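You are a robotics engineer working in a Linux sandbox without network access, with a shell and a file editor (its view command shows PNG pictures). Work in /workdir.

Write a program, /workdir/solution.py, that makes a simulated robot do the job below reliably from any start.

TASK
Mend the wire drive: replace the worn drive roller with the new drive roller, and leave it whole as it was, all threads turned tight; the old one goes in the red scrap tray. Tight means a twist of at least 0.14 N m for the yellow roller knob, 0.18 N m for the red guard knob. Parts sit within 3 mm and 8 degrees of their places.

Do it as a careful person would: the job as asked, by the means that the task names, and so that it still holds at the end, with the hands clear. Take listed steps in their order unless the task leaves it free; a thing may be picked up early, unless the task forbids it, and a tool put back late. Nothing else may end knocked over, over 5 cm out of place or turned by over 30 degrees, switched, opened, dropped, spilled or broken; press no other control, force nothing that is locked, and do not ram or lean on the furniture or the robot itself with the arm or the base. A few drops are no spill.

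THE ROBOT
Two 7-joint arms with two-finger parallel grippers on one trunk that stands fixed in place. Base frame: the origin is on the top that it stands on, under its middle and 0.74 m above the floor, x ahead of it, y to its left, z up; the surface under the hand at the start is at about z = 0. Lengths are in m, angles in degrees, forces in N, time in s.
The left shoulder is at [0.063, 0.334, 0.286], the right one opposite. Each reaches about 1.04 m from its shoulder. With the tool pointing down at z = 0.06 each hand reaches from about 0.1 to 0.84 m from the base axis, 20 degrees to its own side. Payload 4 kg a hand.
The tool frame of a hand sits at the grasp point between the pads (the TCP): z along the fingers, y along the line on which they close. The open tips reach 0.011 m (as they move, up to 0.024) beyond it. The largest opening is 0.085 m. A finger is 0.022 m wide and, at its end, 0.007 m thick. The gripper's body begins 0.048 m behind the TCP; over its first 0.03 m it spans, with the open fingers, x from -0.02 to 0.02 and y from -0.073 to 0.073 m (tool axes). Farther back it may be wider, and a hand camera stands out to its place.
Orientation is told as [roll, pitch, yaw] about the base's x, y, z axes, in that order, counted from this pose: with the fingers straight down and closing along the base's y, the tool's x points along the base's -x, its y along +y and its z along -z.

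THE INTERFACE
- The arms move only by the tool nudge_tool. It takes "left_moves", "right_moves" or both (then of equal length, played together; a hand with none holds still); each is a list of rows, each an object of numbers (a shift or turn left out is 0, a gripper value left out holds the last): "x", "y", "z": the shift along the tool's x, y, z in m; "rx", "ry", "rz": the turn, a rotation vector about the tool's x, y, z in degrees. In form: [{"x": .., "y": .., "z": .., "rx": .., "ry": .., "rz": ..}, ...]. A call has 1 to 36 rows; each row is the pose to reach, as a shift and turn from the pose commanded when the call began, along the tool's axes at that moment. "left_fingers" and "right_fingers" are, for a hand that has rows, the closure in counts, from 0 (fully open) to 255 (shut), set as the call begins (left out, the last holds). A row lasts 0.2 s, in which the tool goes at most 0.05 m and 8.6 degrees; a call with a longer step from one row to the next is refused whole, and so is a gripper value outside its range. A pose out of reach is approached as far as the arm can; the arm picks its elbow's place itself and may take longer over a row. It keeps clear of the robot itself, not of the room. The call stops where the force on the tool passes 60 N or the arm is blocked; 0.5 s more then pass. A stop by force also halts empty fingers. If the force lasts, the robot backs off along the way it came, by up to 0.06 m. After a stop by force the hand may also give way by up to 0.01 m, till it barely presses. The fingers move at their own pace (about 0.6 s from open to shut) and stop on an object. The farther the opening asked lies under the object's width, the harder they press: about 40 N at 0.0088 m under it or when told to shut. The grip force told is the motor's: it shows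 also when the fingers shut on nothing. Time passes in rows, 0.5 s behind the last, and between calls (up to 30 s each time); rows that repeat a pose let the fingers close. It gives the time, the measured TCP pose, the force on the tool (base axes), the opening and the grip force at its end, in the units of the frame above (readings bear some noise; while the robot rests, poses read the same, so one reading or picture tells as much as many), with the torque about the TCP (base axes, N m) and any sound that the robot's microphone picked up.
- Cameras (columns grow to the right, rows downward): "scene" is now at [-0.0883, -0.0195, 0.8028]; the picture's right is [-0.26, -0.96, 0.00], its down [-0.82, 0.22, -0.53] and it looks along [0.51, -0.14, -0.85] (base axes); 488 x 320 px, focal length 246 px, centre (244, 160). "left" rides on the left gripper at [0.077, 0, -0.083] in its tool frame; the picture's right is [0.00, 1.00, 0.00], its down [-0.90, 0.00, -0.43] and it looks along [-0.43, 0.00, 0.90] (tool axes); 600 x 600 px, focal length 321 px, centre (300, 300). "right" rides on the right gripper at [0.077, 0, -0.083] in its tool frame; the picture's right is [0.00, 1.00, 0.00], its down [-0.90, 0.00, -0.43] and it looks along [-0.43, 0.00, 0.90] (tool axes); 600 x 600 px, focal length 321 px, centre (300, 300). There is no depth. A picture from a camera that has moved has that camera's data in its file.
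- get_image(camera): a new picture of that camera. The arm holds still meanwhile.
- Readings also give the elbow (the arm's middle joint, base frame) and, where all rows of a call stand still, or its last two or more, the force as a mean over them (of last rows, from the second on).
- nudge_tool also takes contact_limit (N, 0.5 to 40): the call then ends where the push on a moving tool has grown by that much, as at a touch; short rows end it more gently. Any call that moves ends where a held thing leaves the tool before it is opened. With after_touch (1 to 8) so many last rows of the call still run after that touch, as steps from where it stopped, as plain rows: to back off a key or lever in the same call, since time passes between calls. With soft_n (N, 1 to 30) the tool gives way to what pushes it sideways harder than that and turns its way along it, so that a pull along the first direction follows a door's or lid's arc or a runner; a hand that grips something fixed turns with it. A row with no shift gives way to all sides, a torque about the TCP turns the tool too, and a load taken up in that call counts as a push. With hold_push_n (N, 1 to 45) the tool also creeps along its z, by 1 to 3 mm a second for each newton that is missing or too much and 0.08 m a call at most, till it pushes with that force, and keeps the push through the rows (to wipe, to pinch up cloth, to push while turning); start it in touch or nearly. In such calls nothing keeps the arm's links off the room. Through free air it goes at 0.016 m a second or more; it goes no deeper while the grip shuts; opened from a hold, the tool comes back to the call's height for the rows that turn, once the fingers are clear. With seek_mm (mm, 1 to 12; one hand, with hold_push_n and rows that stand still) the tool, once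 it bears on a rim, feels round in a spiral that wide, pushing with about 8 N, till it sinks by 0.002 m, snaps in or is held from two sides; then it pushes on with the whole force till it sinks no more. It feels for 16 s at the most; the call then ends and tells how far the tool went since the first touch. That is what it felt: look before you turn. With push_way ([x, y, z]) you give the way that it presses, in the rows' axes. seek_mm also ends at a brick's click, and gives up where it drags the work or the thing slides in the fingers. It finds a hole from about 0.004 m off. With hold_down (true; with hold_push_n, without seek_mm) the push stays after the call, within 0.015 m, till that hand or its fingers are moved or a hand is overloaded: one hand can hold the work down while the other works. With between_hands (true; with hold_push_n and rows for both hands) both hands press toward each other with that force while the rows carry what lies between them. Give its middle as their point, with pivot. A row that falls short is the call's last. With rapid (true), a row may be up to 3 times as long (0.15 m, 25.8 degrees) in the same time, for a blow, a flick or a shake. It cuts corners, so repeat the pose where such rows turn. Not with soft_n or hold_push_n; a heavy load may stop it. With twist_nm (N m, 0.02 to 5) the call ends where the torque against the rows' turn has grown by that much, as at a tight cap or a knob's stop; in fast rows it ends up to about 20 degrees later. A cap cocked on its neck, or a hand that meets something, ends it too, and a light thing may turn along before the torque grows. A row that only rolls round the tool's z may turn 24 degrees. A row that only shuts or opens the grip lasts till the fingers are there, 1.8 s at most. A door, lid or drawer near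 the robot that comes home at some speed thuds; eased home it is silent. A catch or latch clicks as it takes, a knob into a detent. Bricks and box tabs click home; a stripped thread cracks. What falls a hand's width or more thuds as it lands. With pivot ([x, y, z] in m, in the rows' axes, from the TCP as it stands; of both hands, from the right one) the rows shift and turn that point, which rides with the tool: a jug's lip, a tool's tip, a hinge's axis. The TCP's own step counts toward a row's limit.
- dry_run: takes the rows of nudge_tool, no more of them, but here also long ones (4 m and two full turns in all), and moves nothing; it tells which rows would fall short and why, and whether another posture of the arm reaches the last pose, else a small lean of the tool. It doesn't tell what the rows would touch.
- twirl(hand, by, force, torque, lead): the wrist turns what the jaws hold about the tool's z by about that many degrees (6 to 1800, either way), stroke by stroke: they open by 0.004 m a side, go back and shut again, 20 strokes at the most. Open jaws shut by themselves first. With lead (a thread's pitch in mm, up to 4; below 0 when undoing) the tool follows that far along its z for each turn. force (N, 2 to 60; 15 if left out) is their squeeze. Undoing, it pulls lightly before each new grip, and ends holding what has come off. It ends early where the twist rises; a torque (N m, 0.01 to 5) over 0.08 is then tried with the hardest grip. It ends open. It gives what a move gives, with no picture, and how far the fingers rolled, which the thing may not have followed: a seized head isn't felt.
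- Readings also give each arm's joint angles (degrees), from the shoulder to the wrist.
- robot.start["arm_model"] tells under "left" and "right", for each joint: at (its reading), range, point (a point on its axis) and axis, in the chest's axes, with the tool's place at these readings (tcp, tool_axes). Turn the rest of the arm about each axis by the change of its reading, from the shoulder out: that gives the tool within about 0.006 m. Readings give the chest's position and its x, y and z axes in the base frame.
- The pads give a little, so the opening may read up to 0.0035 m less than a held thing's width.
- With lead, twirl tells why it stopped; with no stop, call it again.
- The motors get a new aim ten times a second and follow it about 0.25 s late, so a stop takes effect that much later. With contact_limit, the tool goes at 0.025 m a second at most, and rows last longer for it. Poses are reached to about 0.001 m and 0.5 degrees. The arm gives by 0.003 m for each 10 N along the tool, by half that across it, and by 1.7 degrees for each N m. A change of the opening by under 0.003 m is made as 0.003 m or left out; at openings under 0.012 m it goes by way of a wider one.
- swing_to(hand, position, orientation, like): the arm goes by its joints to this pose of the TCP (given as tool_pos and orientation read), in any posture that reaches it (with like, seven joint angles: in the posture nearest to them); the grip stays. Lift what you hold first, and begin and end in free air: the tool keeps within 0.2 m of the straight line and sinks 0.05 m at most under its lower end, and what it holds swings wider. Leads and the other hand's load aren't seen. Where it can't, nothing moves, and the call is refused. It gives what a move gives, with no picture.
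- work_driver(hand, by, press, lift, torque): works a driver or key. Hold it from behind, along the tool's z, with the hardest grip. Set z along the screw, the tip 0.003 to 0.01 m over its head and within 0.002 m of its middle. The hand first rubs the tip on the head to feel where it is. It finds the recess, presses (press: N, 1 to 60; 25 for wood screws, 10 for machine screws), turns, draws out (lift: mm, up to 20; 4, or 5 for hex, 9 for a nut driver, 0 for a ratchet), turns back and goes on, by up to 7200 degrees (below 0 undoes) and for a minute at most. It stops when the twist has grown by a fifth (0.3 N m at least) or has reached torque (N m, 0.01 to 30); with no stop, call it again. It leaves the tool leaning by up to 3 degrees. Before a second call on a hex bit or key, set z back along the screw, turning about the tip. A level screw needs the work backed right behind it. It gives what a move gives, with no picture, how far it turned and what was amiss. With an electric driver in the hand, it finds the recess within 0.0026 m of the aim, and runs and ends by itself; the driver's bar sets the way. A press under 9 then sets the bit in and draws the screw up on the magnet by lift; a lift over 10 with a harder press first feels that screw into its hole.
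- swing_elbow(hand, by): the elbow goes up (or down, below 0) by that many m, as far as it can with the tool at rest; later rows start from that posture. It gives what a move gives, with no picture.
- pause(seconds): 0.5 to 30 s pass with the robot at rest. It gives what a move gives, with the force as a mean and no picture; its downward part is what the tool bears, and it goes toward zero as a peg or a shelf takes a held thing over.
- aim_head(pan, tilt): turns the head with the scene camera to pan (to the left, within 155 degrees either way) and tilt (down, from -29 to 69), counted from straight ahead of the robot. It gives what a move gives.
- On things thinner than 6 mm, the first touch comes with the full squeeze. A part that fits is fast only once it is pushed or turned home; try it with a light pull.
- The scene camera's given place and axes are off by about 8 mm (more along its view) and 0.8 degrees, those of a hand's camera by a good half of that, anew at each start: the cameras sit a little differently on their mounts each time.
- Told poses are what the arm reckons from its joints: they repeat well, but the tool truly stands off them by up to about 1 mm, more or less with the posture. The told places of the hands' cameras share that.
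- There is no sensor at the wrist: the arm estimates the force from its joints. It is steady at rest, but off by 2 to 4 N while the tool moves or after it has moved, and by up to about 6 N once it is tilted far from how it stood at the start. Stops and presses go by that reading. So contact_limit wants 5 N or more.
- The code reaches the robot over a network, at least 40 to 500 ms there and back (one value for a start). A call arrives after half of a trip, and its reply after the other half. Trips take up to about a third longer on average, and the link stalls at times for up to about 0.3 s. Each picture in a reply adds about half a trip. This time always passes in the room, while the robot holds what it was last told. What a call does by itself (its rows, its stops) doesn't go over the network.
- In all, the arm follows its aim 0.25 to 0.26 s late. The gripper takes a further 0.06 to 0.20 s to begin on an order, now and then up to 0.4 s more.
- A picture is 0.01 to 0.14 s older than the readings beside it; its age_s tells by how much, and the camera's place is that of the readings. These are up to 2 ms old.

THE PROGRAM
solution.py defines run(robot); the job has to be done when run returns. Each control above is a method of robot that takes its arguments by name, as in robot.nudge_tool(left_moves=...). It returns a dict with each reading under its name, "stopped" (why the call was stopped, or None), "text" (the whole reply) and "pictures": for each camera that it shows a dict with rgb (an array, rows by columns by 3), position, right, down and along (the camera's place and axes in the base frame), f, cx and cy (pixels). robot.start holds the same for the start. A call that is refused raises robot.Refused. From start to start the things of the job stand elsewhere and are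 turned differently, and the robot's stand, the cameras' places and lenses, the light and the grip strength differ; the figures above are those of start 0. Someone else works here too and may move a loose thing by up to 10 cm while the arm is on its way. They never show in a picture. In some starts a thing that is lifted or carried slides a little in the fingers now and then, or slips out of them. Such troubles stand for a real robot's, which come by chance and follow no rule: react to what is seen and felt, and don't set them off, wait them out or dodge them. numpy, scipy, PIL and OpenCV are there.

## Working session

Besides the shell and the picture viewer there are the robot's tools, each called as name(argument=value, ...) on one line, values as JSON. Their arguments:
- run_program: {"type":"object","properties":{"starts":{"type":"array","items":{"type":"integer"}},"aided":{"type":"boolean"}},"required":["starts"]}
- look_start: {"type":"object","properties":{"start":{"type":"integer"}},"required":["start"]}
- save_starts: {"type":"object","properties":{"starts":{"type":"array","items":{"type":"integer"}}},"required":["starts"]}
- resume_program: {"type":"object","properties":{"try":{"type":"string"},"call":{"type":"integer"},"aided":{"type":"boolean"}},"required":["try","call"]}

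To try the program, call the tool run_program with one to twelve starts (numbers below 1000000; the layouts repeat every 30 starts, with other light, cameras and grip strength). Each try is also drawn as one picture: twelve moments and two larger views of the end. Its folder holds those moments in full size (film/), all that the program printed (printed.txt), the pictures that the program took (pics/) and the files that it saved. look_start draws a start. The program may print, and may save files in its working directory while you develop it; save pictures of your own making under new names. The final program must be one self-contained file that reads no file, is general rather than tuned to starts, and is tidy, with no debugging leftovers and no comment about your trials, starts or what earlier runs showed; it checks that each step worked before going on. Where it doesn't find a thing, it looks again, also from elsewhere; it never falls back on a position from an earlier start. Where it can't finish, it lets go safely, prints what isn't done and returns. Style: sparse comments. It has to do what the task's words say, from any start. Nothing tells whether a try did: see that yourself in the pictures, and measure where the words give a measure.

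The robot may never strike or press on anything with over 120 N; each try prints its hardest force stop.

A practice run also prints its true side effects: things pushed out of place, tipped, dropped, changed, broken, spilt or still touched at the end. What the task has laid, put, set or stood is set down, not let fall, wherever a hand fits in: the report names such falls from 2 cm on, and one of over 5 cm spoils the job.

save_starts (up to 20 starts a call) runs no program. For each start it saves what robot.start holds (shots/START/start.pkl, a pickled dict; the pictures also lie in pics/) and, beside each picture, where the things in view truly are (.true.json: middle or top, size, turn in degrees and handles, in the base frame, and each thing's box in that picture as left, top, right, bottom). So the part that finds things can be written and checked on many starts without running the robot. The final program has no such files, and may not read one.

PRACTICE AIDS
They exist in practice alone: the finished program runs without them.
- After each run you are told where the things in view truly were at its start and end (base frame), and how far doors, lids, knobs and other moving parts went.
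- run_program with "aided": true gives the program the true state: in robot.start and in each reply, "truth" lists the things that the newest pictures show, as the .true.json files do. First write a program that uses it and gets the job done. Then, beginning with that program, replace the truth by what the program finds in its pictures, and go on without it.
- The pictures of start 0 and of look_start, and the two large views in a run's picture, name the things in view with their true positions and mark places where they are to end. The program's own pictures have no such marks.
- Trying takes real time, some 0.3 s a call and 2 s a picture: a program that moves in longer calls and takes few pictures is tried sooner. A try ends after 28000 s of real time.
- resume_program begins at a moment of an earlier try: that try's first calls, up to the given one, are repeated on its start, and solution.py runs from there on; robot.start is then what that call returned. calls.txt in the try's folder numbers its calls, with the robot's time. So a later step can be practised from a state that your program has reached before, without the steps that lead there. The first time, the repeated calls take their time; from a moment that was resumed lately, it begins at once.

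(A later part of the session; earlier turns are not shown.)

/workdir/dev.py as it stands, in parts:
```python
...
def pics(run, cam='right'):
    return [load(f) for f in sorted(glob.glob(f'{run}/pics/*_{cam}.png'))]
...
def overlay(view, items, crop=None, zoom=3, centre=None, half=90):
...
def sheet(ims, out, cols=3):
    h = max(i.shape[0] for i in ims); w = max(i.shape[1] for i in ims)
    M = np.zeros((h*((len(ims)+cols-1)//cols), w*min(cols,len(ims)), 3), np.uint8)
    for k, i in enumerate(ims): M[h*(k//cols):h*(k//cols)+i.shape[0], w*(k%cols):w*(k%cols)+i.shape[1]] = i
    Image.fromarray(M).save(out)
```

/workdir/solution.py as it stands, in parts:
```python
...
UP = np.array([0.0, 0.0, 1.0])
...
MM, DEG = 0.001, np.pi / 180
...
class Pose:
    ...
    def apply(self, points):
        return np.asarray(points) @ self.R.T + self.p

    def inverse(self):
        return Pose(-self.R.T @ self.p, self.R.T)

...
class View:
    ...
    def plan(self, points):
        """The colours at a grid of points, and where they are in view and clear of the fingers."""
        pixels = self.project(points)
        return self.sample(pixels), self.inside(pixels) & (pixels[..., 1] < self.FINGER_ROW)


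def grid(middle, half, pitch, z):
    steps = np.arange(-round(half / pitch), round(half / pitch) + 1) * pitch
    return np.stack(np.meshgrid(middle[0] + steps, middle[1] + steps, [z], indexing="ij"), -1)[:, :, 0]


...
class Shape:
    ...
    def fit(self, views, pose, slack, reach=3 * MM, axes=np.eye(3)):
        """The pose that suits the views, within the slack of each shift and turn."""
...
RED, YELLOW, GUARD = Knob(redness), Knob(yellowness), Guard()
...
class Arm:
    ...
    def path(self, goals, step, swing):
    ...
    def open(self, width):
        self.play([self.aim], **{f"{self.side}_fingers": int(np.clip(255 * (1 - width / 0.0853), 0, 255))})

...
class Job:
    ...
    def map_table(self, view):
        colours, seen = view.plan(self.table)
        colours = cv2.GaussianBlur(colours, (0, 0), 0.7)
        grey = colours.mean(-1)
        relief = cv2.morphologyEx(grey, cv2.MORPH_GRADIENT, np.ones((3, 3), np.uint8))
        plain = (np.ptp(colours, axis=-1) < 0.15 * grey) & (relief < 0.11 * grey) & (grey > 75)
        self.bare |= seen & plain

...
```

```bash
cd /workdir && awk '$1>245' runs/014_start0/log.txt | cut -c1-260; echo; awk '$1>245' runs/014_start5/log.txt | cut -c1-260
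```

```text
  249.4     r [0.3255, -0.0597, 0.1471] [-0.3, -0.3, -0.2] F [-0.4, -2.4, 2.0] Tz -0.03 w 0.0407 J (6 34 -58 112 36 55 98) fingers rolled: -720.0 | strokes: 5
  249.4   pic 14 (new:[244,-7,6],36,0 cle:[325,-115,108],-90,0 yel:[325,-115,97],-90,0 red:[325,-60,128],-93,0 wor:[325,-115,82],-90,0)
  249.4 rise the red knob [-0.03  0.11  5.18] 0.000 0.917
  254.1     r [0.3251, -0.0603, 0.1474] [0.0, -0.2, -156.3] F [-0.9, -3.5, 1.6] Tz -0.06 w 0.0407 J (33 23 -16 112 8 46 -30) 
  255.5     r [0.3245, -0.0608, 0.1465] [-0.1, -0.1, -179.9] F [0.0, -1.6, 0.4] Tz 0.02 w 0.0407 J (38 22 -10 113 5 45 -50) 
  267.0     r [0.325, -0.0587, 0.152] [0.2, -0.3, 90.3] F [0.8, -1.0, -0.1] Tz -0.15 w 0.0269 J (-3 53 -85 111 56 73 169) fingers rolled: -270.0 | strokes: 2 | stopped: it has come off its thread and is still held
  267.8     r [0.325, -0.0588, 0.152] [0.2, -0.3, 90.3] F [0.8, -1.0, -0.1] Tz -0.15 w 0.0269 J (-3 53 -85 111 56 73 169) 
  267.8   pic 15 (new:[244,-7,6],36,0 cle:[325,-115,108],-90,0 yel:[325,-115,97],-90,0 red:[325,-60,134],177,0 wor:[325,-115,82],-90,0)
  267.8 hold the red knob [ 1.67  1.07 27.49] 269.761 0.901
  269.3     r [0.3249, -0.0584, 0.1676] [0.2, -0.3, 90.3] F [-1.6, 0.0, -0.8] Tz -0.16 w 0.0269 J (-3 52 -86 110 54 75 170) 
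  269.3 dry [0.326 0.042 0.027] -89.938 right hand would fall short: row 9, 10, 11 (row 9: joint 6, 7 at its end (1 is at the shoulder); short by 0.006 m and 156.0 degrees; another posture of the arm reaches the last pose)
  269.3 dry [ 0.218 -0.086  0.027] 0.062 every row is in reach
  270.5     r [0.3246, -0.0585, 0.1854] [0.2, -0.2, 90.3] F [-1.4, -1.2, 0.2] Tz -0.06 w 0.0269 J (-4 53 -91 108 54 80 169) 
  274.7     r [0.218, -0.0863, 0.0523] [-0.1, -0.1, 0.1] F [-1.7, -2.2, -0.5] Tz 0.0 w 0.0269 J (22 38 -49 133 57 33 64) 
  274.7   pic 16 (new:[244,-7,6],36,0 cle:[325,-115,108],-90,0 yel:[325,-115,97],-90,0 red:[217,-87,34],87,0 wor:[325,-115,82],-90,0)
  274.7 hold the red knob [ 1.64 -0.83 27.49] -90.239 0.872
  277.5     r [0.2185, -0.0843, 0.0267] [-0.1, 0.0, 0.1] F [-1.1, -3.1, 2.0] Tz -0.13 w 0.0269 J (26 41 -42 134 64 29 58) stopped in row 11 (right hand): the force on the tool changed by as much as was asked; the commanded pose now lies on the row's line, as f
  278.7     r [0.2186, -0.0843, 0.0267] [-0.1, 0.0, 0.1] F [-1.0, -3.2, 1.7] Tz -0.14 w 0.0269 J (26 41 -42 134 64 29 58) 
  279.7     r [0.2186, -0.0843, 0.0267] [-0.1, 0.0, 0.1] F [-0.9, -3.1, 1.6] Tz -0.14 w 0.0367 J (26 41 -42 134 64 29 58) 
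  281.3     r [0.2183, -0.0846, 0.0718] [0.0, -0.1, 0.1] F [-0.8, -1.5, 1.7] Tz -0.12 w 0.0367 J (18 36 -53 132 52 37 69) 
  281.3   pic 17 (new:[244,-7,6],36,0 cle:[325,-115,108],-90,0 yel:[325,-115,97],-90,0 red:[217,-85,9],87,0 wor:[325,-115,82],-90,0)
  281.3 spot the red knob ((0.960 [ 0.2168 -0.0853 -0.    ] 0.020))
  281.3 ===== take off the guard
  282.7     r [0.2182, -0.0847, 0.0716] [-0.1, -0.1, 0.1] F [-0.8, -1.5, 1.8] Tz -0.12 w 0.0659 J (19 36 -53 132 52 37 69) 
  284.6     r [0.2177, -0.0849, 0.1849] [0.0, -0.1, 0.1] F [0.4, -2.4, 0.8] Tz -0.07 w 0.0659 J (-1 24 -76 122 29 55 89) 
  288.0     r [0.325, -0.1156, 0.1599] [-0.3, 0.2, -90.1] F [0.0, -1.7, 1.1] Tz 0.07 w 0.0659 J (4 22 -44 117 20 48 30) 
  288.0   pic 18 (new:[244,-7,6],36,0 cle:[325,-115,108],-90,0 yel:[325,-115,97],-90,0 red:[217,-85,9],87,0 wor:[325,-115,82],-90,0)
  288.0 rise the guard [0.0249 0.1925 0.0345] -0.051 0.783
  291.4     r [0.3248, -0.1159, 0.125] [0.1, 0.0, -90.1] F [0.5, -1.5, 1.9] Tz 0.09 w 0.0659 J (8 26 -40 120 25 42 25) 
  293.1     r [0.3247, -0.1161, 0.125] [0.1, 0.0, -90.1] F [0.5, -1.6, 1.9] Tz 0.08 w 0.054 J (8 26 -40 120 25 42 25) 
  293.1   pic 19 (new:[244,-7,6],36,0 cle:[325,-115,108],-90,0 yel:[325,-115,97],-90,0 red:[217,-85,9],87,0 wor:[325,-115,82],-90,0)
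  293.1 hold the guard [ 0.24 -0.45 23.  ] 90.080 0.896
  294.8     r [0.3245, -0.1164, 0.1485] [0.2, 0.1, -90.0] F [-2.0, -1.5, 0.0] Tz -0.01 w 0.0 J (6 23 -43 119 22 46 28) stopped in row 6 (right hand): the held thing left the tool; the commanded pose is now the measured one
  296.0     r [0.3247, -0.1164, 0.1487] [0.2, 0.1, -90.0] F [-1.2, -0.8, 0.2] Tz 0.01 w 0.0 J (6 23 -43 119 22 46 28) 
  296.0 FAILURE the guard slipped out of the fingers
  296.0 FAILURE the hand can't get at the guard
  296.0 FAILURE the hand can't get at the guard
  296.0 FAILURE the hand can't get at the guard
  298.1     r [0.3247, -0.1159, 0.2803] [0.2, 0.1, -90.0] F [0.2, -0.9, 1.5] Tz 0.05 w 0.0 J (-3 11 -49 104 9 69 41) 

  259.9     r [0.2748, -0.059, 0.1472] [-0.5, -0.1, 0.2] F [-2.0, 2.7, 0.3] Tz 0.01 w 0.0409 J (6 34 -65 117 39 55 88) fingers rolled: -720.0 | strokes: 5
  259.9   pic 14 (new:[198,-27,6],173,0 cle:[275,-115,108],-90,0 yel:[275,-115,97],-90,0 red:[275,-60,128],-89,0 wor:[275,-115,82],-90,0)
  259.9 rise the red knob [-0.03 -0.11  5.6 ] 0.000 0.939
  264.5     r [0.2766, -0.0593, 0.1479] [-0.2, -0.2, -156.2] F [-2.2, 3.0, 0.8] Tz 0.08 w 0.0409 J (34 20 -22 118 10 44 -38) 
  265.9     r [0.2759, -0.0595, 0.1471] [0.1, -0.1, -179.5] F [-3.6, 2.5, -1.0] Tz -0.14 w 0.0409 J (38 19 -16 118 8 44 -59) 
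  277.8     r [0.2756, -0.0606, 0.1526] [0.0, -0.2, 110.5] F [-0.9, 1.0, 0.1] Tz 0.11 w 0.0268 J (0 57 -94 117 59 78 176) fingers rolled: -290.0 | strokes: 2 | stopped: it has come off its thread and is still held
  278.6     r [0.2755, -0.0606, 0.1525] [0.0, -0.2, 110.5] F [-1.1, 1.2, 0.2] Tz 0.11 w 0.0268 J (0 57 -94 117 59 78 176) 
  278.6   pic 15 (new:[198,-27,6],173,0 cle:[275,-115,108],-90,0 yel:[275,-115,97],-90,0 red:[275,-61,134],-159,0 wor:[275,-115,82],-90,0)
  278.6 hold the red knob [ 0.39 -0.45 27.4 ] 249.868 0.842
  280.0     r [0.2756, -0.0597, 0.1678] [0.1, -0.2, 110.5] F [-1.1, 1.0, 0.1] Tz 0.03 w 0.0268 J (0 58 -97 115 58 82 175) 
  280.0 dry [0.266 0.038 0.027] -89.632 right hand would fall short: row 10, 11, 12 (row 10: joint 6, 7 at its end (1 is at the shoulder); short by 0.006 m and 144.0 degrees; another posture of the arm reaches the last pose)
  280.0 dry [0.114 0.186 0.027] -89.632 right hand would fall short: row 10, 11, 12 (row 10: joint 6, 7 at its end (1 is at the shoulder); short by 0.014 m and 137.0 degrees; another posture of the arm reaches the last pose)
  280.0 dry [0.114 0.186 0.027] 0.368 every row is in reach
  281.2     r [0.2755, -0.0598, 0.185] [0.0, -0.2, 110.5] F [1.2, 2.9, -0.4] Tz 0.09 w 0.0268 J (0 58 -100 114 57 85 175) 
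  285.7     r [0.1133, 0.186, 0.0526] [0.2, -0.1, 0.5] F [-1.2, 2.5, 1.1] Tz 0.05 w 0.0268 J (56 57 -51 89 50 59 58) 
  285.7   pic 16 (new:[198,-27,6],173,0 cle:[275,-115,108],-90,0 yel:[275,-115,97],-90,0 red:[114,185,34],91,0 wor:[275,-115,82],-90,0)
  285.7 hold the red knob [-1.17 -0.78 27.4 ] -110.132 0.841
  285.7 slid the red knob [-3.56 -0.59 29.5 ] -110.138 3.724 0.882
  288.5     r [0.1115, 0.1864, 0.028] [-0.1, 3.4, 0.5] F [0.4, 3.0, 1.4] Tz 0.08 w 0.0268 J (55 60 -51 89 50 56 60) stopped in row 10 (right hand): the force on the tool changed by as much as was asked; the commanded pose now lies on the row's line, as far alo
  289.7     r [0.1118, 0.1865, 0.028] [-0.1, 3.4, 0.5] F [0.6, 3.0, 1.2] Tz 0.08 w 0.0268 J (55 60 -51 89 50 56 61) 
  291.0     r [0.112, 0.1859, 0.0281] [-0.1, 3.4, 0.5] F [0.4, 3.4, 1.2] Tz 0.05 w 0.0369 J (55 60 -51 89 50 56 61) 
  292.6     r [0.1116, 0.1859, 0.0727] [-0.1, 3.4, 0.6] F [-1.0, 2.1, -1.9] Tz 0.1 w 0.0369 J (54 56 -54 88 46 61 63) 
  292.6   pic 17 (new:[198,-27,6],173,0 cle:[275,-115,108],-90,0 yel:[275,-115,97],-90,0 red:[112,185,9],91,0 wor:[275,-115,82],-90,0)
  292.6 spot the red knob ((0.970 [ 0.1128  0.1846 -0.    ] -0.008))
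  292.6 ===== take off the guard
  293.9     r [0.1119, 0.186, 0.0728] [-0.1, 3.4, 0.5] F [-0.8, 2.2, -2.0] Tz 0.09 w 0.0659 J (54 56 -54 88 46 61 63) 
  295.8     r [0.1116, 0.186, 0.1858] [0.0, 3.4, 0.5] F [-3.2, 3.3, -1.2] Tz 0.01 w 0.0659 J (52 48 -59 80 38 74 68) 
  299.2     r [0.2763, -0.1156, 0.1602] [-0.2, -0.1, -89.9] F [-0.2, 1.4, 2.1] Tz 0.21 w 0.0659 J (7 18 -45 123 17 46 26) 
  299.2   pic 18 (new:[198,-27,6],173,0 cle:[275,-115,108],-90,0 yel:[275,-115,97],-90,0 red:[112,185,9],91,0 wor:[275,-115,82],-90,0)
  299.2 rise the guard [-0.2395  0.1488  0.3953] -0.103 0.854
  302.4     r [0.2759, -0.1147, 0.1252] [-0.2, 0.0, -89.8] F [-1.3, 1.9, 1.4] Tz 0.11 w 0.0659 J (11 23 -43 126 24 40 20) 
  304.1     r [0.2758, -0.1149, 0.1254] [-0.2, 0.0, -89.8] F [-1.9, 2.3, 1.2] Tz 0.09 w 0.054 J (11 22 -43 126 24 40 20) 
  304.1   pic 19 (new:[198,-27,6],173,0 cle:[276,-115,108],-90,1 yel:[275,-115,97],-90,0 red:[112,185,9],91,0 wor:[275,-115,82],-90,0)
  304.1 hold the guard [-0.03  1.41 23.4 ] 89.869 0.923
  306.4     r [0.276, -0.1147, 0.1573] [-0.2, 0.0, -89.8] F [0.4, 2.2, -0.5] Tz 0.03 w 0.054 J (7 18 -46 123 19 45 25) 
  306.4 dry [ 0.146 -0.166  0.023] -89.632 right hand would fall short: row 4, 5 (row 4: joint 4 at its end (1 is at the shoulder); short by 0.018 m and 0.0 degrees; no clear posture reaches the last pose from here; it does with the tool turne
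  306.4 FAILURE there is no place for the guard
  306.4 dry [ 0.146 -0.166  0.023] -89.632 right hand would fall short: row 4, 5 (row 4: joint 4 at its end (1 is at the shoulder); short by 0.018 m and 0.0 degrees; no clear posture reaches the last pose from here; it does with the tool turne
  306.4 FAILURE there is no place for the guard
  306.4 dry [ 0.146 -0.166  0.023] -89.632 right hand would fall short: row 4, 5 (row 4: joint 4 at its end (1 is at the shoulder); short by 0.018 m and 0.0 degrees; no clear posture reaches the last pose from here; it does with the tool turne
  306.4 FAILURE there is no place for the guard
  306.4 dry [ 0.146 -0.166  0.023] -89.632 right hand would fall short: row 4, 5 (row 4: joint 4 at its end (1 is at the shoulder); short by 0.018 m and 0.0 degrees; no clear posture reaches the last pose from here; it does with the tool turne
  306.4 FAILURE there is no place for the guard
  308.8     r [0.276, -0.1144, 0.2798] [-0.2, 0.0, -89.8] F [-1.8, 2.8, 0.2] Tz 0.06 w 0.054 J (-3 5 -51 109 4 68 41) 
```

```bash
cd /workdir && cat >> dev.py <<'EOF'
def runcam(run, G):
    import re
    P = pics(run)[1:]
    cam = G['Camera'](P[0])
    d = G['find_drive'](G['View'](P[0], cam))
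    V = [G['View'](p, cam) for p in P[:8]]
    f = G['calibrate'](cam, V, d)
    return cam, f, [None] + [G['View'](p, cam) for p in P]
CAM = np.array([[0, 1, 0], [-.9, 0, -.43], [-.43, 0, .9]]).T
def toolof(view, G):
    a = np.arctan2(.43, .9); R = np.array([[0, 1, 0], [-np.cos(a), 0, -np.sin(a)], [-np.sin(a), 0, np.cos(a)]]).T
    return view.told @ G['Pose']([.077, 0, -.083], R).inverse()
EOF
cat > t9.py <<'EOF'
import sys,time; sys.path.insert(0,'.')
exec(open('solution.py').read())
from dev import *
np.set_printoptions(precision=2,suppress=True,linewidth=170)
ims=[];maps=[]
for run in ('runs/014_start0','runs/014_start5'):
    cam,f,V=runcam(run,globals())
    class R: start={}
    J=Job.__new__(Job); J.table=grid((0.25,-0.05),.36,4*MM,0.); J.bare=np.zeros(J.table.shape[:2],bool)
    for v in V[1:11]: J.map_table(v)
    maps.append(cv2.resize(np.dstack([J.bare*255]*3).astype(np.uint8)[::-1,::-1],None,fx=3,fy=3,interpolation=0))
    maps.append(cv2.resize(np.clip(V[10].plan(J.table)[0],0,255).astype(np.uint8)[::-1,::-1],None,fx=3,fy=3))
    for i in (14,15,16):
        v=V[i]; tool=toolof(v,globals()); print(tool.p*1e3)
        p=RED.fit([v],Pose(tool.p-UP*.0272) if i>14 else Pose(f.apply([0,.055,.12])),np.array([2*MM,2*MM,0,0,0,0]))
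        q=RED.fit([v],p,np.array([4*MM,4*MM,4*MM,0,0,0]))
        print((tool.inverse()@p).p*1e3,(tool.inverse()@q).p*1e3)
        ims.append(overlay(v,[(RED,p)],zoom=4,half=60))
sheet(ims,'view/a.png'); sheet(maps,'view/b.png',2)
EOF
python t9.py
```

```text
[324.77 -60.81 146.76]
[ 0.88  0.16 26.75] [ 0.48  0.16 27.26]
[324.14 -59.93 151.95]
[ 0.7   0.21 27.2 ] [ 0.3   0.23 27.69]
[217.22 -87.47  51.92]
[ 0.7   0.26 27.2 ] [-0.06  0.26 28.11]
[275.71 -59.86 147.11]
[-0.05  0.13 27.11] [-0.35  0.15 27.49]
[276.41 -61.35 152.34]
[-0.57  0.13 27.2 ] [-1.46  0.22 28.27]
[113.92 185.09  52.22]
[-0.76  0.08 27.2 ] [-1.55  0.18 28.18]
```

View /workdir/view/a.png

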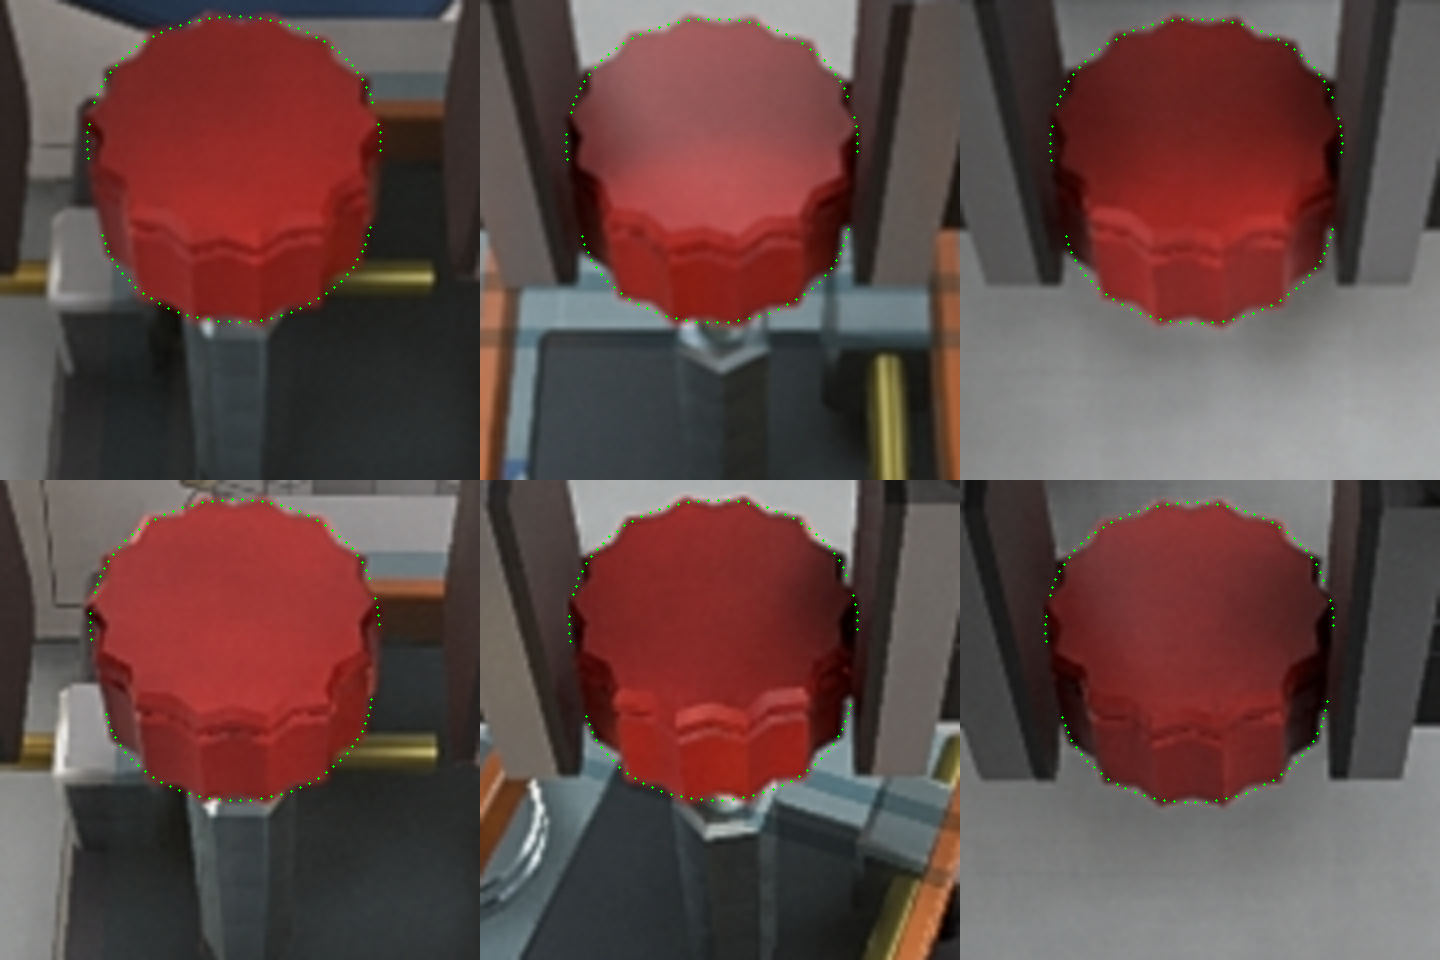

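View /workdir/view/b.png

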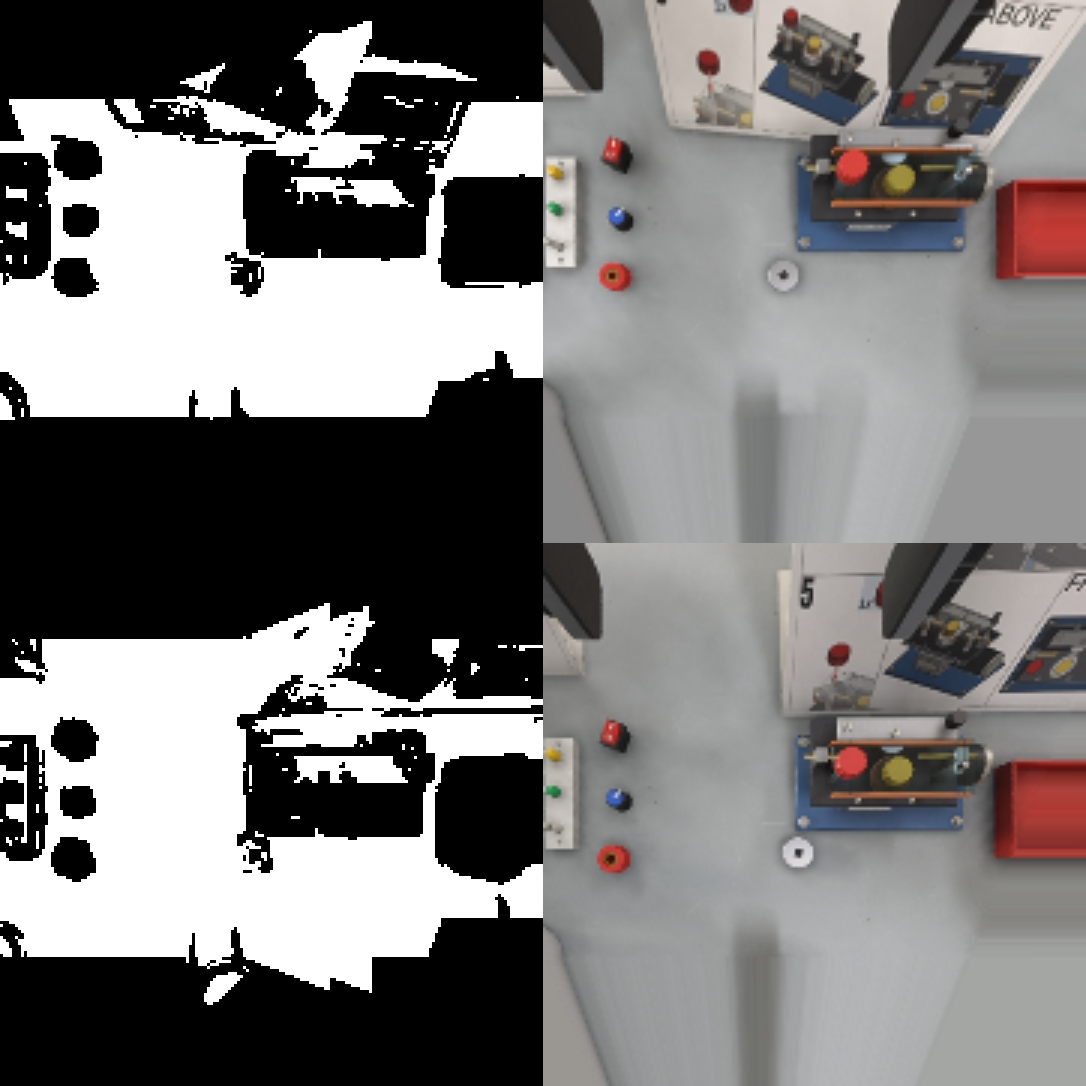

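```bash
cd /workdir && ls && wc -l src/*.py && cat src/10_vision.py
```

```text
build.py
cal0.pkl
dev.py
kin.py
layouts.txt
lib0.py
lib1.py
mont.py
mounts.pkl
mounts2.pkl
pics
runs
shots
solution.py
src
start0
t1.py
t2.py
t3.py
t4.py
t5.py
t6.py
t7.py
t8.py
t9.py
v0.py
view
  396 src/10_vision.py
   96 src/20_arm.py
  456 src/30_job.py
   33 src/90_debug.py
  981 total
import cv2
import numpy as np
from scipy.ndimage import distance_transform_edt, gaussian_filter1d, maximum_filter
from scipy.spatial.transform import Rotation

UP = np.array([0.0, 0.0, 1.0])
DOWN = np.diag([-1.0, 1.0, -1.0])
MM, DEG = 0.001, np.pi / 180


def turn(vector):
    return Rotation.from_rotvec(vector).as_matrix()


def about_z(degrees):
    return turn(UP * degrees * DEG)


def wrap(angle, period=360.0):
    return (angle + period / 2) % period - period / 2


def unit(vectors):
    return vectors / np.maximum(np.linalg.norm(vectors, axis=-1, keepdims=True), 1e-12)


def apart(a, b):
    return np.linalg.norm((np.asarray(a) - b)[..., :2], axis=-1)


class Pose:
    def __init__(self, p, R=None):
        self.p = np.array(p, float)
        self.R = np.eye(3) if R is None else R

    def __matmul__(self, other):
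        return Pose(self.apply(other.p), self.R @ other.R)

    def apply(self, points):
        return np.asarray(points) @ self.R.T + self.p

    def inverse(self):
        return Pose(-self.R.T @ self.p, self.R.T)

    def shifted(self, by):
        return Pose(self.p + by, self.R)

    def at_height(self, z):
        return Pose([self.p[0], self.p[1], z], self.R)

    def varied(self, by, axes=np.eye(3)):
        return Pose(self.p + axes @ by[:3], turn(axes @ by[3:]) @ self.R)

    @property
    def yaw(self):
        return np.arctan2(self.R[1, 0] - self.R[0, 1], self.R[0, 0] + self.R[1, 1]) / DEG

    @property
    def tilt(self):
        return np.arccos(np.clip(self.R[2, 2], -1, 1)) / DEG


class Camera:
    """What has been learnt about the hand camera: the error of its mount and its colour cast."""

    def __init__(self, picture):
        self.mount = np.zeros(6)
        self.gain = 170 / np.median(picture["rgb"][:200].reshape(-1, 3), axis=0).astype(np.float32)


class View:
    """One picture of the hand camera."""
    FINGER_ROW = 335

    def __init__(self, picture, camera):
        self.rgb = picture["rgb"] * camera.gain
        self.f = picture["f"]
        self.centre = np.array([picture["cx"], picture["cy"]]) - 0.5
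        axes = np.array([picture["right"], picture["down"], picture["along"]]).T
        self.told = Pose(picture["position"], Rotation.from_matrix(axes).as_matrix())
        self.correct(camera.mount)

    def correct(self, mount):
        self.eye = self.told.varied(mount, self.told.R)

    def project(self, points):
        q = (points - self.eye.p) @ self.eye.R
        return self.f * q[..., :2] / np.maximum(q[..., 2:], 1e-3) + self.centre

    def on_level(self, pixel, z):
        ray = self.eye.R @ np.append((np.asarray(pixel) - self.centre) / self.f, 1.0)
        return self.eye.p + ray * (z - self.eye.p[2]) / min(ray[2], -1e-3)

    def scale(self, point):
        return self.f / max((point - self.eye.p) @ self.eye.R[:, 2], 1e-3)

    def inside(self, pixels):
        return ((pixels > 3) & (pixels < np.array(self.rgb.shape[1::-1]) - 4)).all(-1)

    def sample(self, pixels):
        pixels = np.clip(pixels, -1e4, 1e4).astype(np.float32)
        return cv2.remap(self.rgb, pixels[..., 0], pixels[..., 1], cv2.INTER_LINEAR,
                         borderMode=cv2.BORDER_REPLICATE)

    def plan(self, points):
        """The colours at a grid of points, and where they are in view and clear of the fingers."""
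        pixels = self.project(points)
        return self.sample(pixels), self.inside(pixels) & (pixels[..., 1] < self.FINGER_ROW)


def grid(middle, half, pitch, z):
    steps = np.arange(-round(half / pitch), round(half / pitch) + 1) * pitch
    return np.stack(np.meshgrid(middle[0] + steps, middle[1] + steps, [z], indexing="ij"), -1)[:, :, 0]


def correlate(image, stencil):
    stencil = (stencil / stencil.sum()).astype(np.float32)
    return cv2.filter2D(image.astype(np.float32), -1, stencil, borderType=cv2.BORDER_CONSTANT)


def peaks(score, least, count):
    found = np.argwhere((score == maximum_filter(score, 15)) & (score > least))
    return sorted(map(tuple, found), key=lambda at: -score[at])[:count]


def circle(count):
    angles = (np.arange(count) + 0.5) * 2 * np.pi / count
    return np.stack([np.cos(angles), np.sin(angles), 0 * angles], -1)


def image_normals(view, pose, points, tangents, outwards):
    at = view.project(pose.apply(points))
    along = view.project(pose.apply(points + 1e-4 * tangents)) - at
    normals = unit(along[:, ::-1] * [-1, 1])
    out = view.project(pose.apply(points + 1e-4 * outwards)) - at
    return normals * np.where((normals * out).sum(1) < 0, -1, 1)[:, None]


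def redness(c):
    return c[..., 0] - np.maximum(c[..., 1], c[..., 2]) - 1.5 * np.maximum(c[..., 1] - c[..., 2], 0)


def yellowness(c):
    return np.minimum(c[..., 0], c[..., 1]) - c[..., 2] - np.maximum(0.7 * c[..., 0] - c[..., 1], 0)


def orangeness(c):
    return np.minimum(c[..., 0] - c[..., 1], 2 * (c[..., 1] - c[..., 2]))


def share(channel, colours):
    return channel(colours) / (colours.max(-1) + 20)


class Shape:
    """A part's outline. Its origin is the middle of its underside."""
    channel = None
    roughness = 0.15 * MM

    def edges(self, view, pose, reach):
        """The outline's points, with the nearest edge in the picture within reach of each."""
        points, normals = self.outline(view, pose)
        pixels = view.project(pose.apply(points))
        reach = max(reach * view.scale(pose.p), 1.5)
        steps = np.arange(-reach - 2, reach + 2.01, 0.25)
        colours = view.sample(pixels[:, None] + normals[:, None] * steps[None, :, None])
        if self.channel:
            slope = -4 * gaussian_filter1d(self.channel(colours), 3, axis=1, order=1)
        else:
            slope = 2.3 * np.linalg.norm(gaussian_filter1d(colours, 3, axis=1, order=1), axis=-1)
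        slope, steps = slope[:, 7:-7], steps[7:-7]
        inner = slope[:, 1:-1]
        crest = (inner >= slope[:, :-2]) & (inner >= slope[:, 2:]) & (inner > 3)
        rank = crest * np.sqrt(np.abs(inner)) * (1 - 0.4 * (steps[1:-1] / reach) ** 2)
        row, k = np.arange(len(points)), rank.argmax(1) + 1
        a, b, c = slope[row, k - 1], slope[row, k], slope[row, k + 1]
        offsets = steps[k] + 0.25 * np.clip(0.5 * (a - c) / np.minimum(a - 2 * b + c, -1e-6), -1, 1)
        found = (rank.max(1) > 0) & view.inside(pixels)
        weights = found / np.hypot(0.4, self.roughness * view.scale(pose.p))
        return points, normals * weights[:, None], pixels + normals * offsets[:, None]

    def fit(self, views, pose, slack, reach=3 * MM, axes=np.eye(3)):
        """The pose that suits the views, within the slack of each shift and turn."""
        change = np.zeros(6)
        for within in (reach, reach / 2, 1 * MM, 0.8 * MM):
            edges = [self.edges(view, pose.varied(change, axes), within) for view in views]
            change = solve(lambda x: np.concatenate([misses(view, pose.varied(x, axes), found)
                                                     for view, found in zip(views, edges)]), change, slack)
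        return pose.varied(change, axes)

    def match(self, view, pose):
        """How much of the outline, from 0 to 1, the picture shows at this pose."""
        edges = self.edges(view, pose, 1.5 * MM)
        return np.mean(edges[1].any(1) / (1 + (misses(view, pose, edges) / 2) ** 4))


def misses(view, pose, edges):
    points, normals, targets = edges
    return ((view.project(pose.apply(points)) - targets) * normals).sum(1)


def solve(residuals, x, slack):
    """Robust least squares that keeps each unknown near zero by its slack."""
    slack = np.maximum(slack, 1e-7)
    for _ in range(3):
        r = residuals(x)
        J = np.stack([(residuals(x + step) - r) / 0.01 for step in 0.01 * np.diag(slack)], 1)
        weights = 0.25 / (1 + (r / 1.5) ** 2)
        x = x - slack * np.linalg.solve(J.T @ (weights[:, None] * J) + np.eye(len(x)),
                                        J.T @ (weights * r) + x / slack)
    return x


class Knob(Shape):
    RINGS = np.array([[0.0131, 0.005], [0.0131, 0.015], [0.0126, 0.0168]])
    SPOKES = circle(84)
    roughness = 0.35 * MM

    def __init__(self, channel):
        self.channel = channel

    def outline(self, view, pose):
        rings = np.array([self.SPOKES * radius + UP * z for radius, z in self.RINGS])
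        normals = image_normals(view, pose, rings[1], np.cross(UP, self.SPOKES), self.SPOKES)
        outermost = (view.project(pose.apply(rings)) * normals).sum(-1).argmax(0)
        return rings[outermost, np.arange(len(normals))], normals

    def candidates(self, view, near, radius):
        mask = (share(self.channel, view.rgb) > 0.3).astype(np.uint8)
        mask = cv2.morphologyEx(mask, cv2.MORPH_OPEN, np.ones((5, 5), np.uint8))
        _, _, stats, centres = cv2.connectedComponentsWithStats(mask)
        for area, centre in zip(stats[1:, cv2.CC_STAT_AREA], centres[1:]):
            point = view.on_level(centre, near[2] + 0.011)
            size = area / (np.pi * (0.014 * view.scale(point)) ** 2)
            if 0.4 < size < 2 and apart(point, near) < radius:
                yield Pose(point).at_height(near[2])


class Guard(Shape):
    """The guard's two orange rails, along y."""
    INNER, OUTER, LENGTH, BOTTOM, TOP = 0.0241, 0.0270, 0.0679, 0.0005, 0.008
    channel = staticmethod(orangeness)

    def outline(self, view, pose):
        half = np.array([self.OUTER - self.INNER, 2 * self.LENGTH, self.TOP - self.BOTTOM]) / 2
        eye, axes = pose.inverse().apply(view.eye.p), np.eye(3)
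        points, tangents, outwards = [], [], []
        for side in (-1, 1):
            middle = np.array([side * (self.INNER + self.OUTER), 0, self.TOP + self.BOTTOM]) / 2
            for k, count in enumerate((5, 24, 6)):
                i, j = (k + 1) % 3, (k + 2) % 3
                for a, b in ((1, 1), (1, -1), (-1, 1), (-1, -1)):
                    edge = middle + a * half[i] * axes[i] + b * half[j] * axes[j]
                    if (a * (eye - edge)[i] > 0) != (b * (eye - edge)[j] > 0):
                        spread = np.linspace(-1, 1, count) * (0.95 if k == 1 else 0.5) * half[k]
                        points += [edge + s * axes[k] for s in spread]
                        tangents += [axes[k]] * count
                        outwards += [a * axes[i] + b * axes[j]] * count
        points = np.array(points)
        return points, image_normals(view, pose, points, np.array(tangents), np.array(outwards))

    def candidates(self, view, near, radius):
        points = grid(near, radius + 0.08, 2 * MM, near[2] + 0.004)
        colours = view.plan(points)[0]
        orange = np.clip(share(orangeness, colours) * 5, 0, 1) * view.inside(view.project(points))
        best, yaws = [], np.arange(-90, 90, 3)
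        for yaw in yaws:
            x, y, _ = np.moveaxis(np.abs(grid((0, 0), 0.078, 2 * MM, 0) @ about_z(yaw)), -1, 0)
            along = y < self.LENGTH
            best.append(correlate(orange, along & (np.abs(x - 0.0255) < 0.002))
                        - correlate(orange, along & (np.abs(np.abs(x - 0.0255) - 0.009) < 0.002)))
        for at in peaks(np.max(best, 0), 0.3, 2):
            yield Pose(points[at], about_z(yaws[np.array(best)[:, at[0], at[1]].argmax()])).at_height(near[2])


class Roller(Shape):
    """The rim and the square hole of a roller's upper face."""
    RADIUS, HOLE, TOP = 0.0197, 0.0053, 0.012
    SPOKES = circle(56)
    SIDES = np.repeat([[1.0, 0, 0], [0, 1, 0], [-1, 0, 0], [0, -1, 0]], 10, axis=0)
    SQUARE = SIDES + np.tile(np.linspace(-0.75, 0.75, 10), 4)[:, None] * np.cross(UP, SIDES)

    def __init__(self, worn):
        self.worn = worn

    def outline(self, view, pose):
        points = np.vstack([self.SPOKES * self.RADIUS, self.SQUARE * self.HOLE]) + UP * self.TOP
        outwards = np.vstack([self.SPOKES, self.SIDES])
        return points, image_normals(view, pose, points, np.cross(UP, outwards), outwards)

    def squared(self, view, pose):
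        """The pose turned about its axis so that its hole lies as in the picture."""
        def contrast(turned):
            bands = np.array([self.SQUARE * (self.HOLE + d) + UP * self.TOP for d in (-0.8 * MM, 0.8 * MM)])
            within, without = view.sample(view.project(turned.apply(bands)))
            return np.sqrt(np.linalg.norm(within - without, axis=-1)).sum()
        return max((pose @ Pose(0 * UP, about_z(yaw)) for yaw in range(-45, 45, 3)), key=contrast)

    def candidates(self, view, near, radius):
        points = grid(near, radius + 0.02, MM, near[2] + self.TOP)
        colours = view.plan(points)[0]
        seen = view.inside(view.project(points))
        r = apart(grid((0, 0), 0.018, MM, 0), 0 * UP)
        hole, face = r < 0.0045, (r > 0.009) & (r < 0.017)
        grey = np.log(colours.mean(-1) + 10)
        level = correlate(grey, face)
        spread = np.sqrt(np.maximum(correlate(grey ** 2, face) - level ** 2, 0))
        brown = correlate((colours[..., 0] - colours[..., 2]) / (colours.max(-1) + 20), face)
        suits = (brown > 0.2) if self.worn else (np.abs(brown) < 0.2)
        score = (level - correlate(grey, hole) - 2 * spread) * suits * (correlate(seen, face) > 0.99)
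        for at in peaks(score, 0.05, 5):
            yield self.squared(view, Pose(points[at]).at_height(near[2]))


RED, YELLOW, GUARD = Knob(redness), Knob(yellowness), Guard()
WORN, NEW = Roller(worn=True), Roller(worn=False)
LYING = np.array([5 * MM, 5 * MM, 0, 0, 0, 5 * DEG])


def sightings(shape, view, near, radius):
    """The likely poses of a part that lies at the height of the point near, the best first."""
    poses = [shape.fit([view], pose, LYING) for pose in shape.candidates(view, near, radius)]
    rated = sorted(((shape.match(view, pose), pose) for pose in poses), key=lambda pair: -pair[0])
    return [(match, pose) for match, pose in rated if match > 0.3]


# The drive, in its own frame: z along the roller's shaft, y toward the threaded post.
SEATS = {RED: Pose([0, 0.055, 0.114]), GUARD: Pose([0, 0, 0.102]), YELLOW: Pose([0, 0, 0.088]),
         WORN: Pose([0, 0, 0.076]), NEW: Pose([0, 0, 0.076])}


def find_drive(view):
    """The drive's frame, from a red and a yellow knob that stand as on the guard."""
    def seen(shape, near, radius):
        return [pose for match, pose in sightings(shape, view, near + UP * SEATS[shape].p[2], radius) if match > 0.5]

    for red in seen(RED, view.eye.p * [1, 1, 0], 0.4):
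        for yellow in seen(YELLOW, red.at_height(0).p, 0.07):
            way = red.p - yellow.p
            if abs(apart(red.p, yellow.p) - SEATS[RED].p[1]) < 0.008:
                drive = Pose(yellow.p, about_z(np.arctan2(-way[0], way[1]) / DEG)).at_height(0)
                if any(abs(wrap(guard.yaw - drive.yaw, 180)) < 10 for guard in seen(GUARD, drive.p, 0.02)):
                    return drive
    return None


def calibrate(camera, views, drive):
    """Finds the camera's mount and the drive's frame together, from views of the closed drive."""
    slack = np.array([6 * MM] * 3 + [1 * DEG] * 3 + [10 * MM] * 2 + [5 * DEG] + [0.5 * MM] * 2 + [0.5 * DEG])

    def arranged(x):
        for view in views:
            view.correct(x[:6])
        frame = drive.varied(np.r_[x[6:8], 0, 0, 0, x[8]])
        poses = {shape: frame @ SEATS[shape] for shape in (RED, YELLOW, GUARD)}
        poses[GUARD] = poses[GUARD].varied(np.r_[x[9:11], 0, 0, 0, x[11]])
        return frame, poses

    def blob_misses(x):
        poses = arranged(x)[1]
        return np.concatenate([view.project(poses[shape].p + 0.011 * UP) - pixel for view, shape, pixel in blobs])

    def edge_misses(x):
        poses = arranged(x)[1]
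        return np.concatenate([misses(view, poses[shape], found) for view, shape, found in edges])

    x = np.zeros(len(slack))
    blobs = [(view, shape, view.project(pose.p + 0.011 * UP)) for view in views for shape in (RED, YELLOW)
             for pose in shape.candidates(view, (drive @ SEATS[shape]).p, 0.025)]
    if len(blobs) < len(views):
        return None
    for blur in (10, 3, 1):
        x = solve(lambda x: blob_misses(x) / blur, x, slack)
    for reach in (2.5 * MM, 1.5 * MM, 1 * MM, 0.8 * MM):
        edges = [(view, shape, shape.edges(view, pose, reach))
                 for shape, pose in arranged(x)[1].items() for view in views]
        x = solve(edge_misses, x, slack)
    frame, poses = arranged(x)
    if np.median([shape.match(view, poses[shape]) for view, shape, _ in edges]) < 0.6:
        return None
    camera.mount = x[:6]
    return frame


def find_tray(view):
    """The red tray's place on the table."""
    points = grid(view.eye.p, 0.4, 2 * MM, 0.03)
    colours, seen = view.plan(points)
    red = (share(redness, colours) > 0.25) & seen
    outlines, _ = cv2.findContours(red.astype(np.uint8), cv2.RETR_EXTERNAL, cv2.CHAIN_APPROX_SIMPLE)
    for outline in outlines:
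        (column, row), sides, angle = cv2.minAreaRect(outline)
        short, long = np.sort(sides) * 2 * MM
        if 0.09 < short < 0.13 and 0.11 < long < 0.15 and cv2.contourArea(outline) > 0.75 * np.prod(sides):
            return Pose(points[round(row), round(column)], about_z(-angle)).at_height(0)
    return None
```

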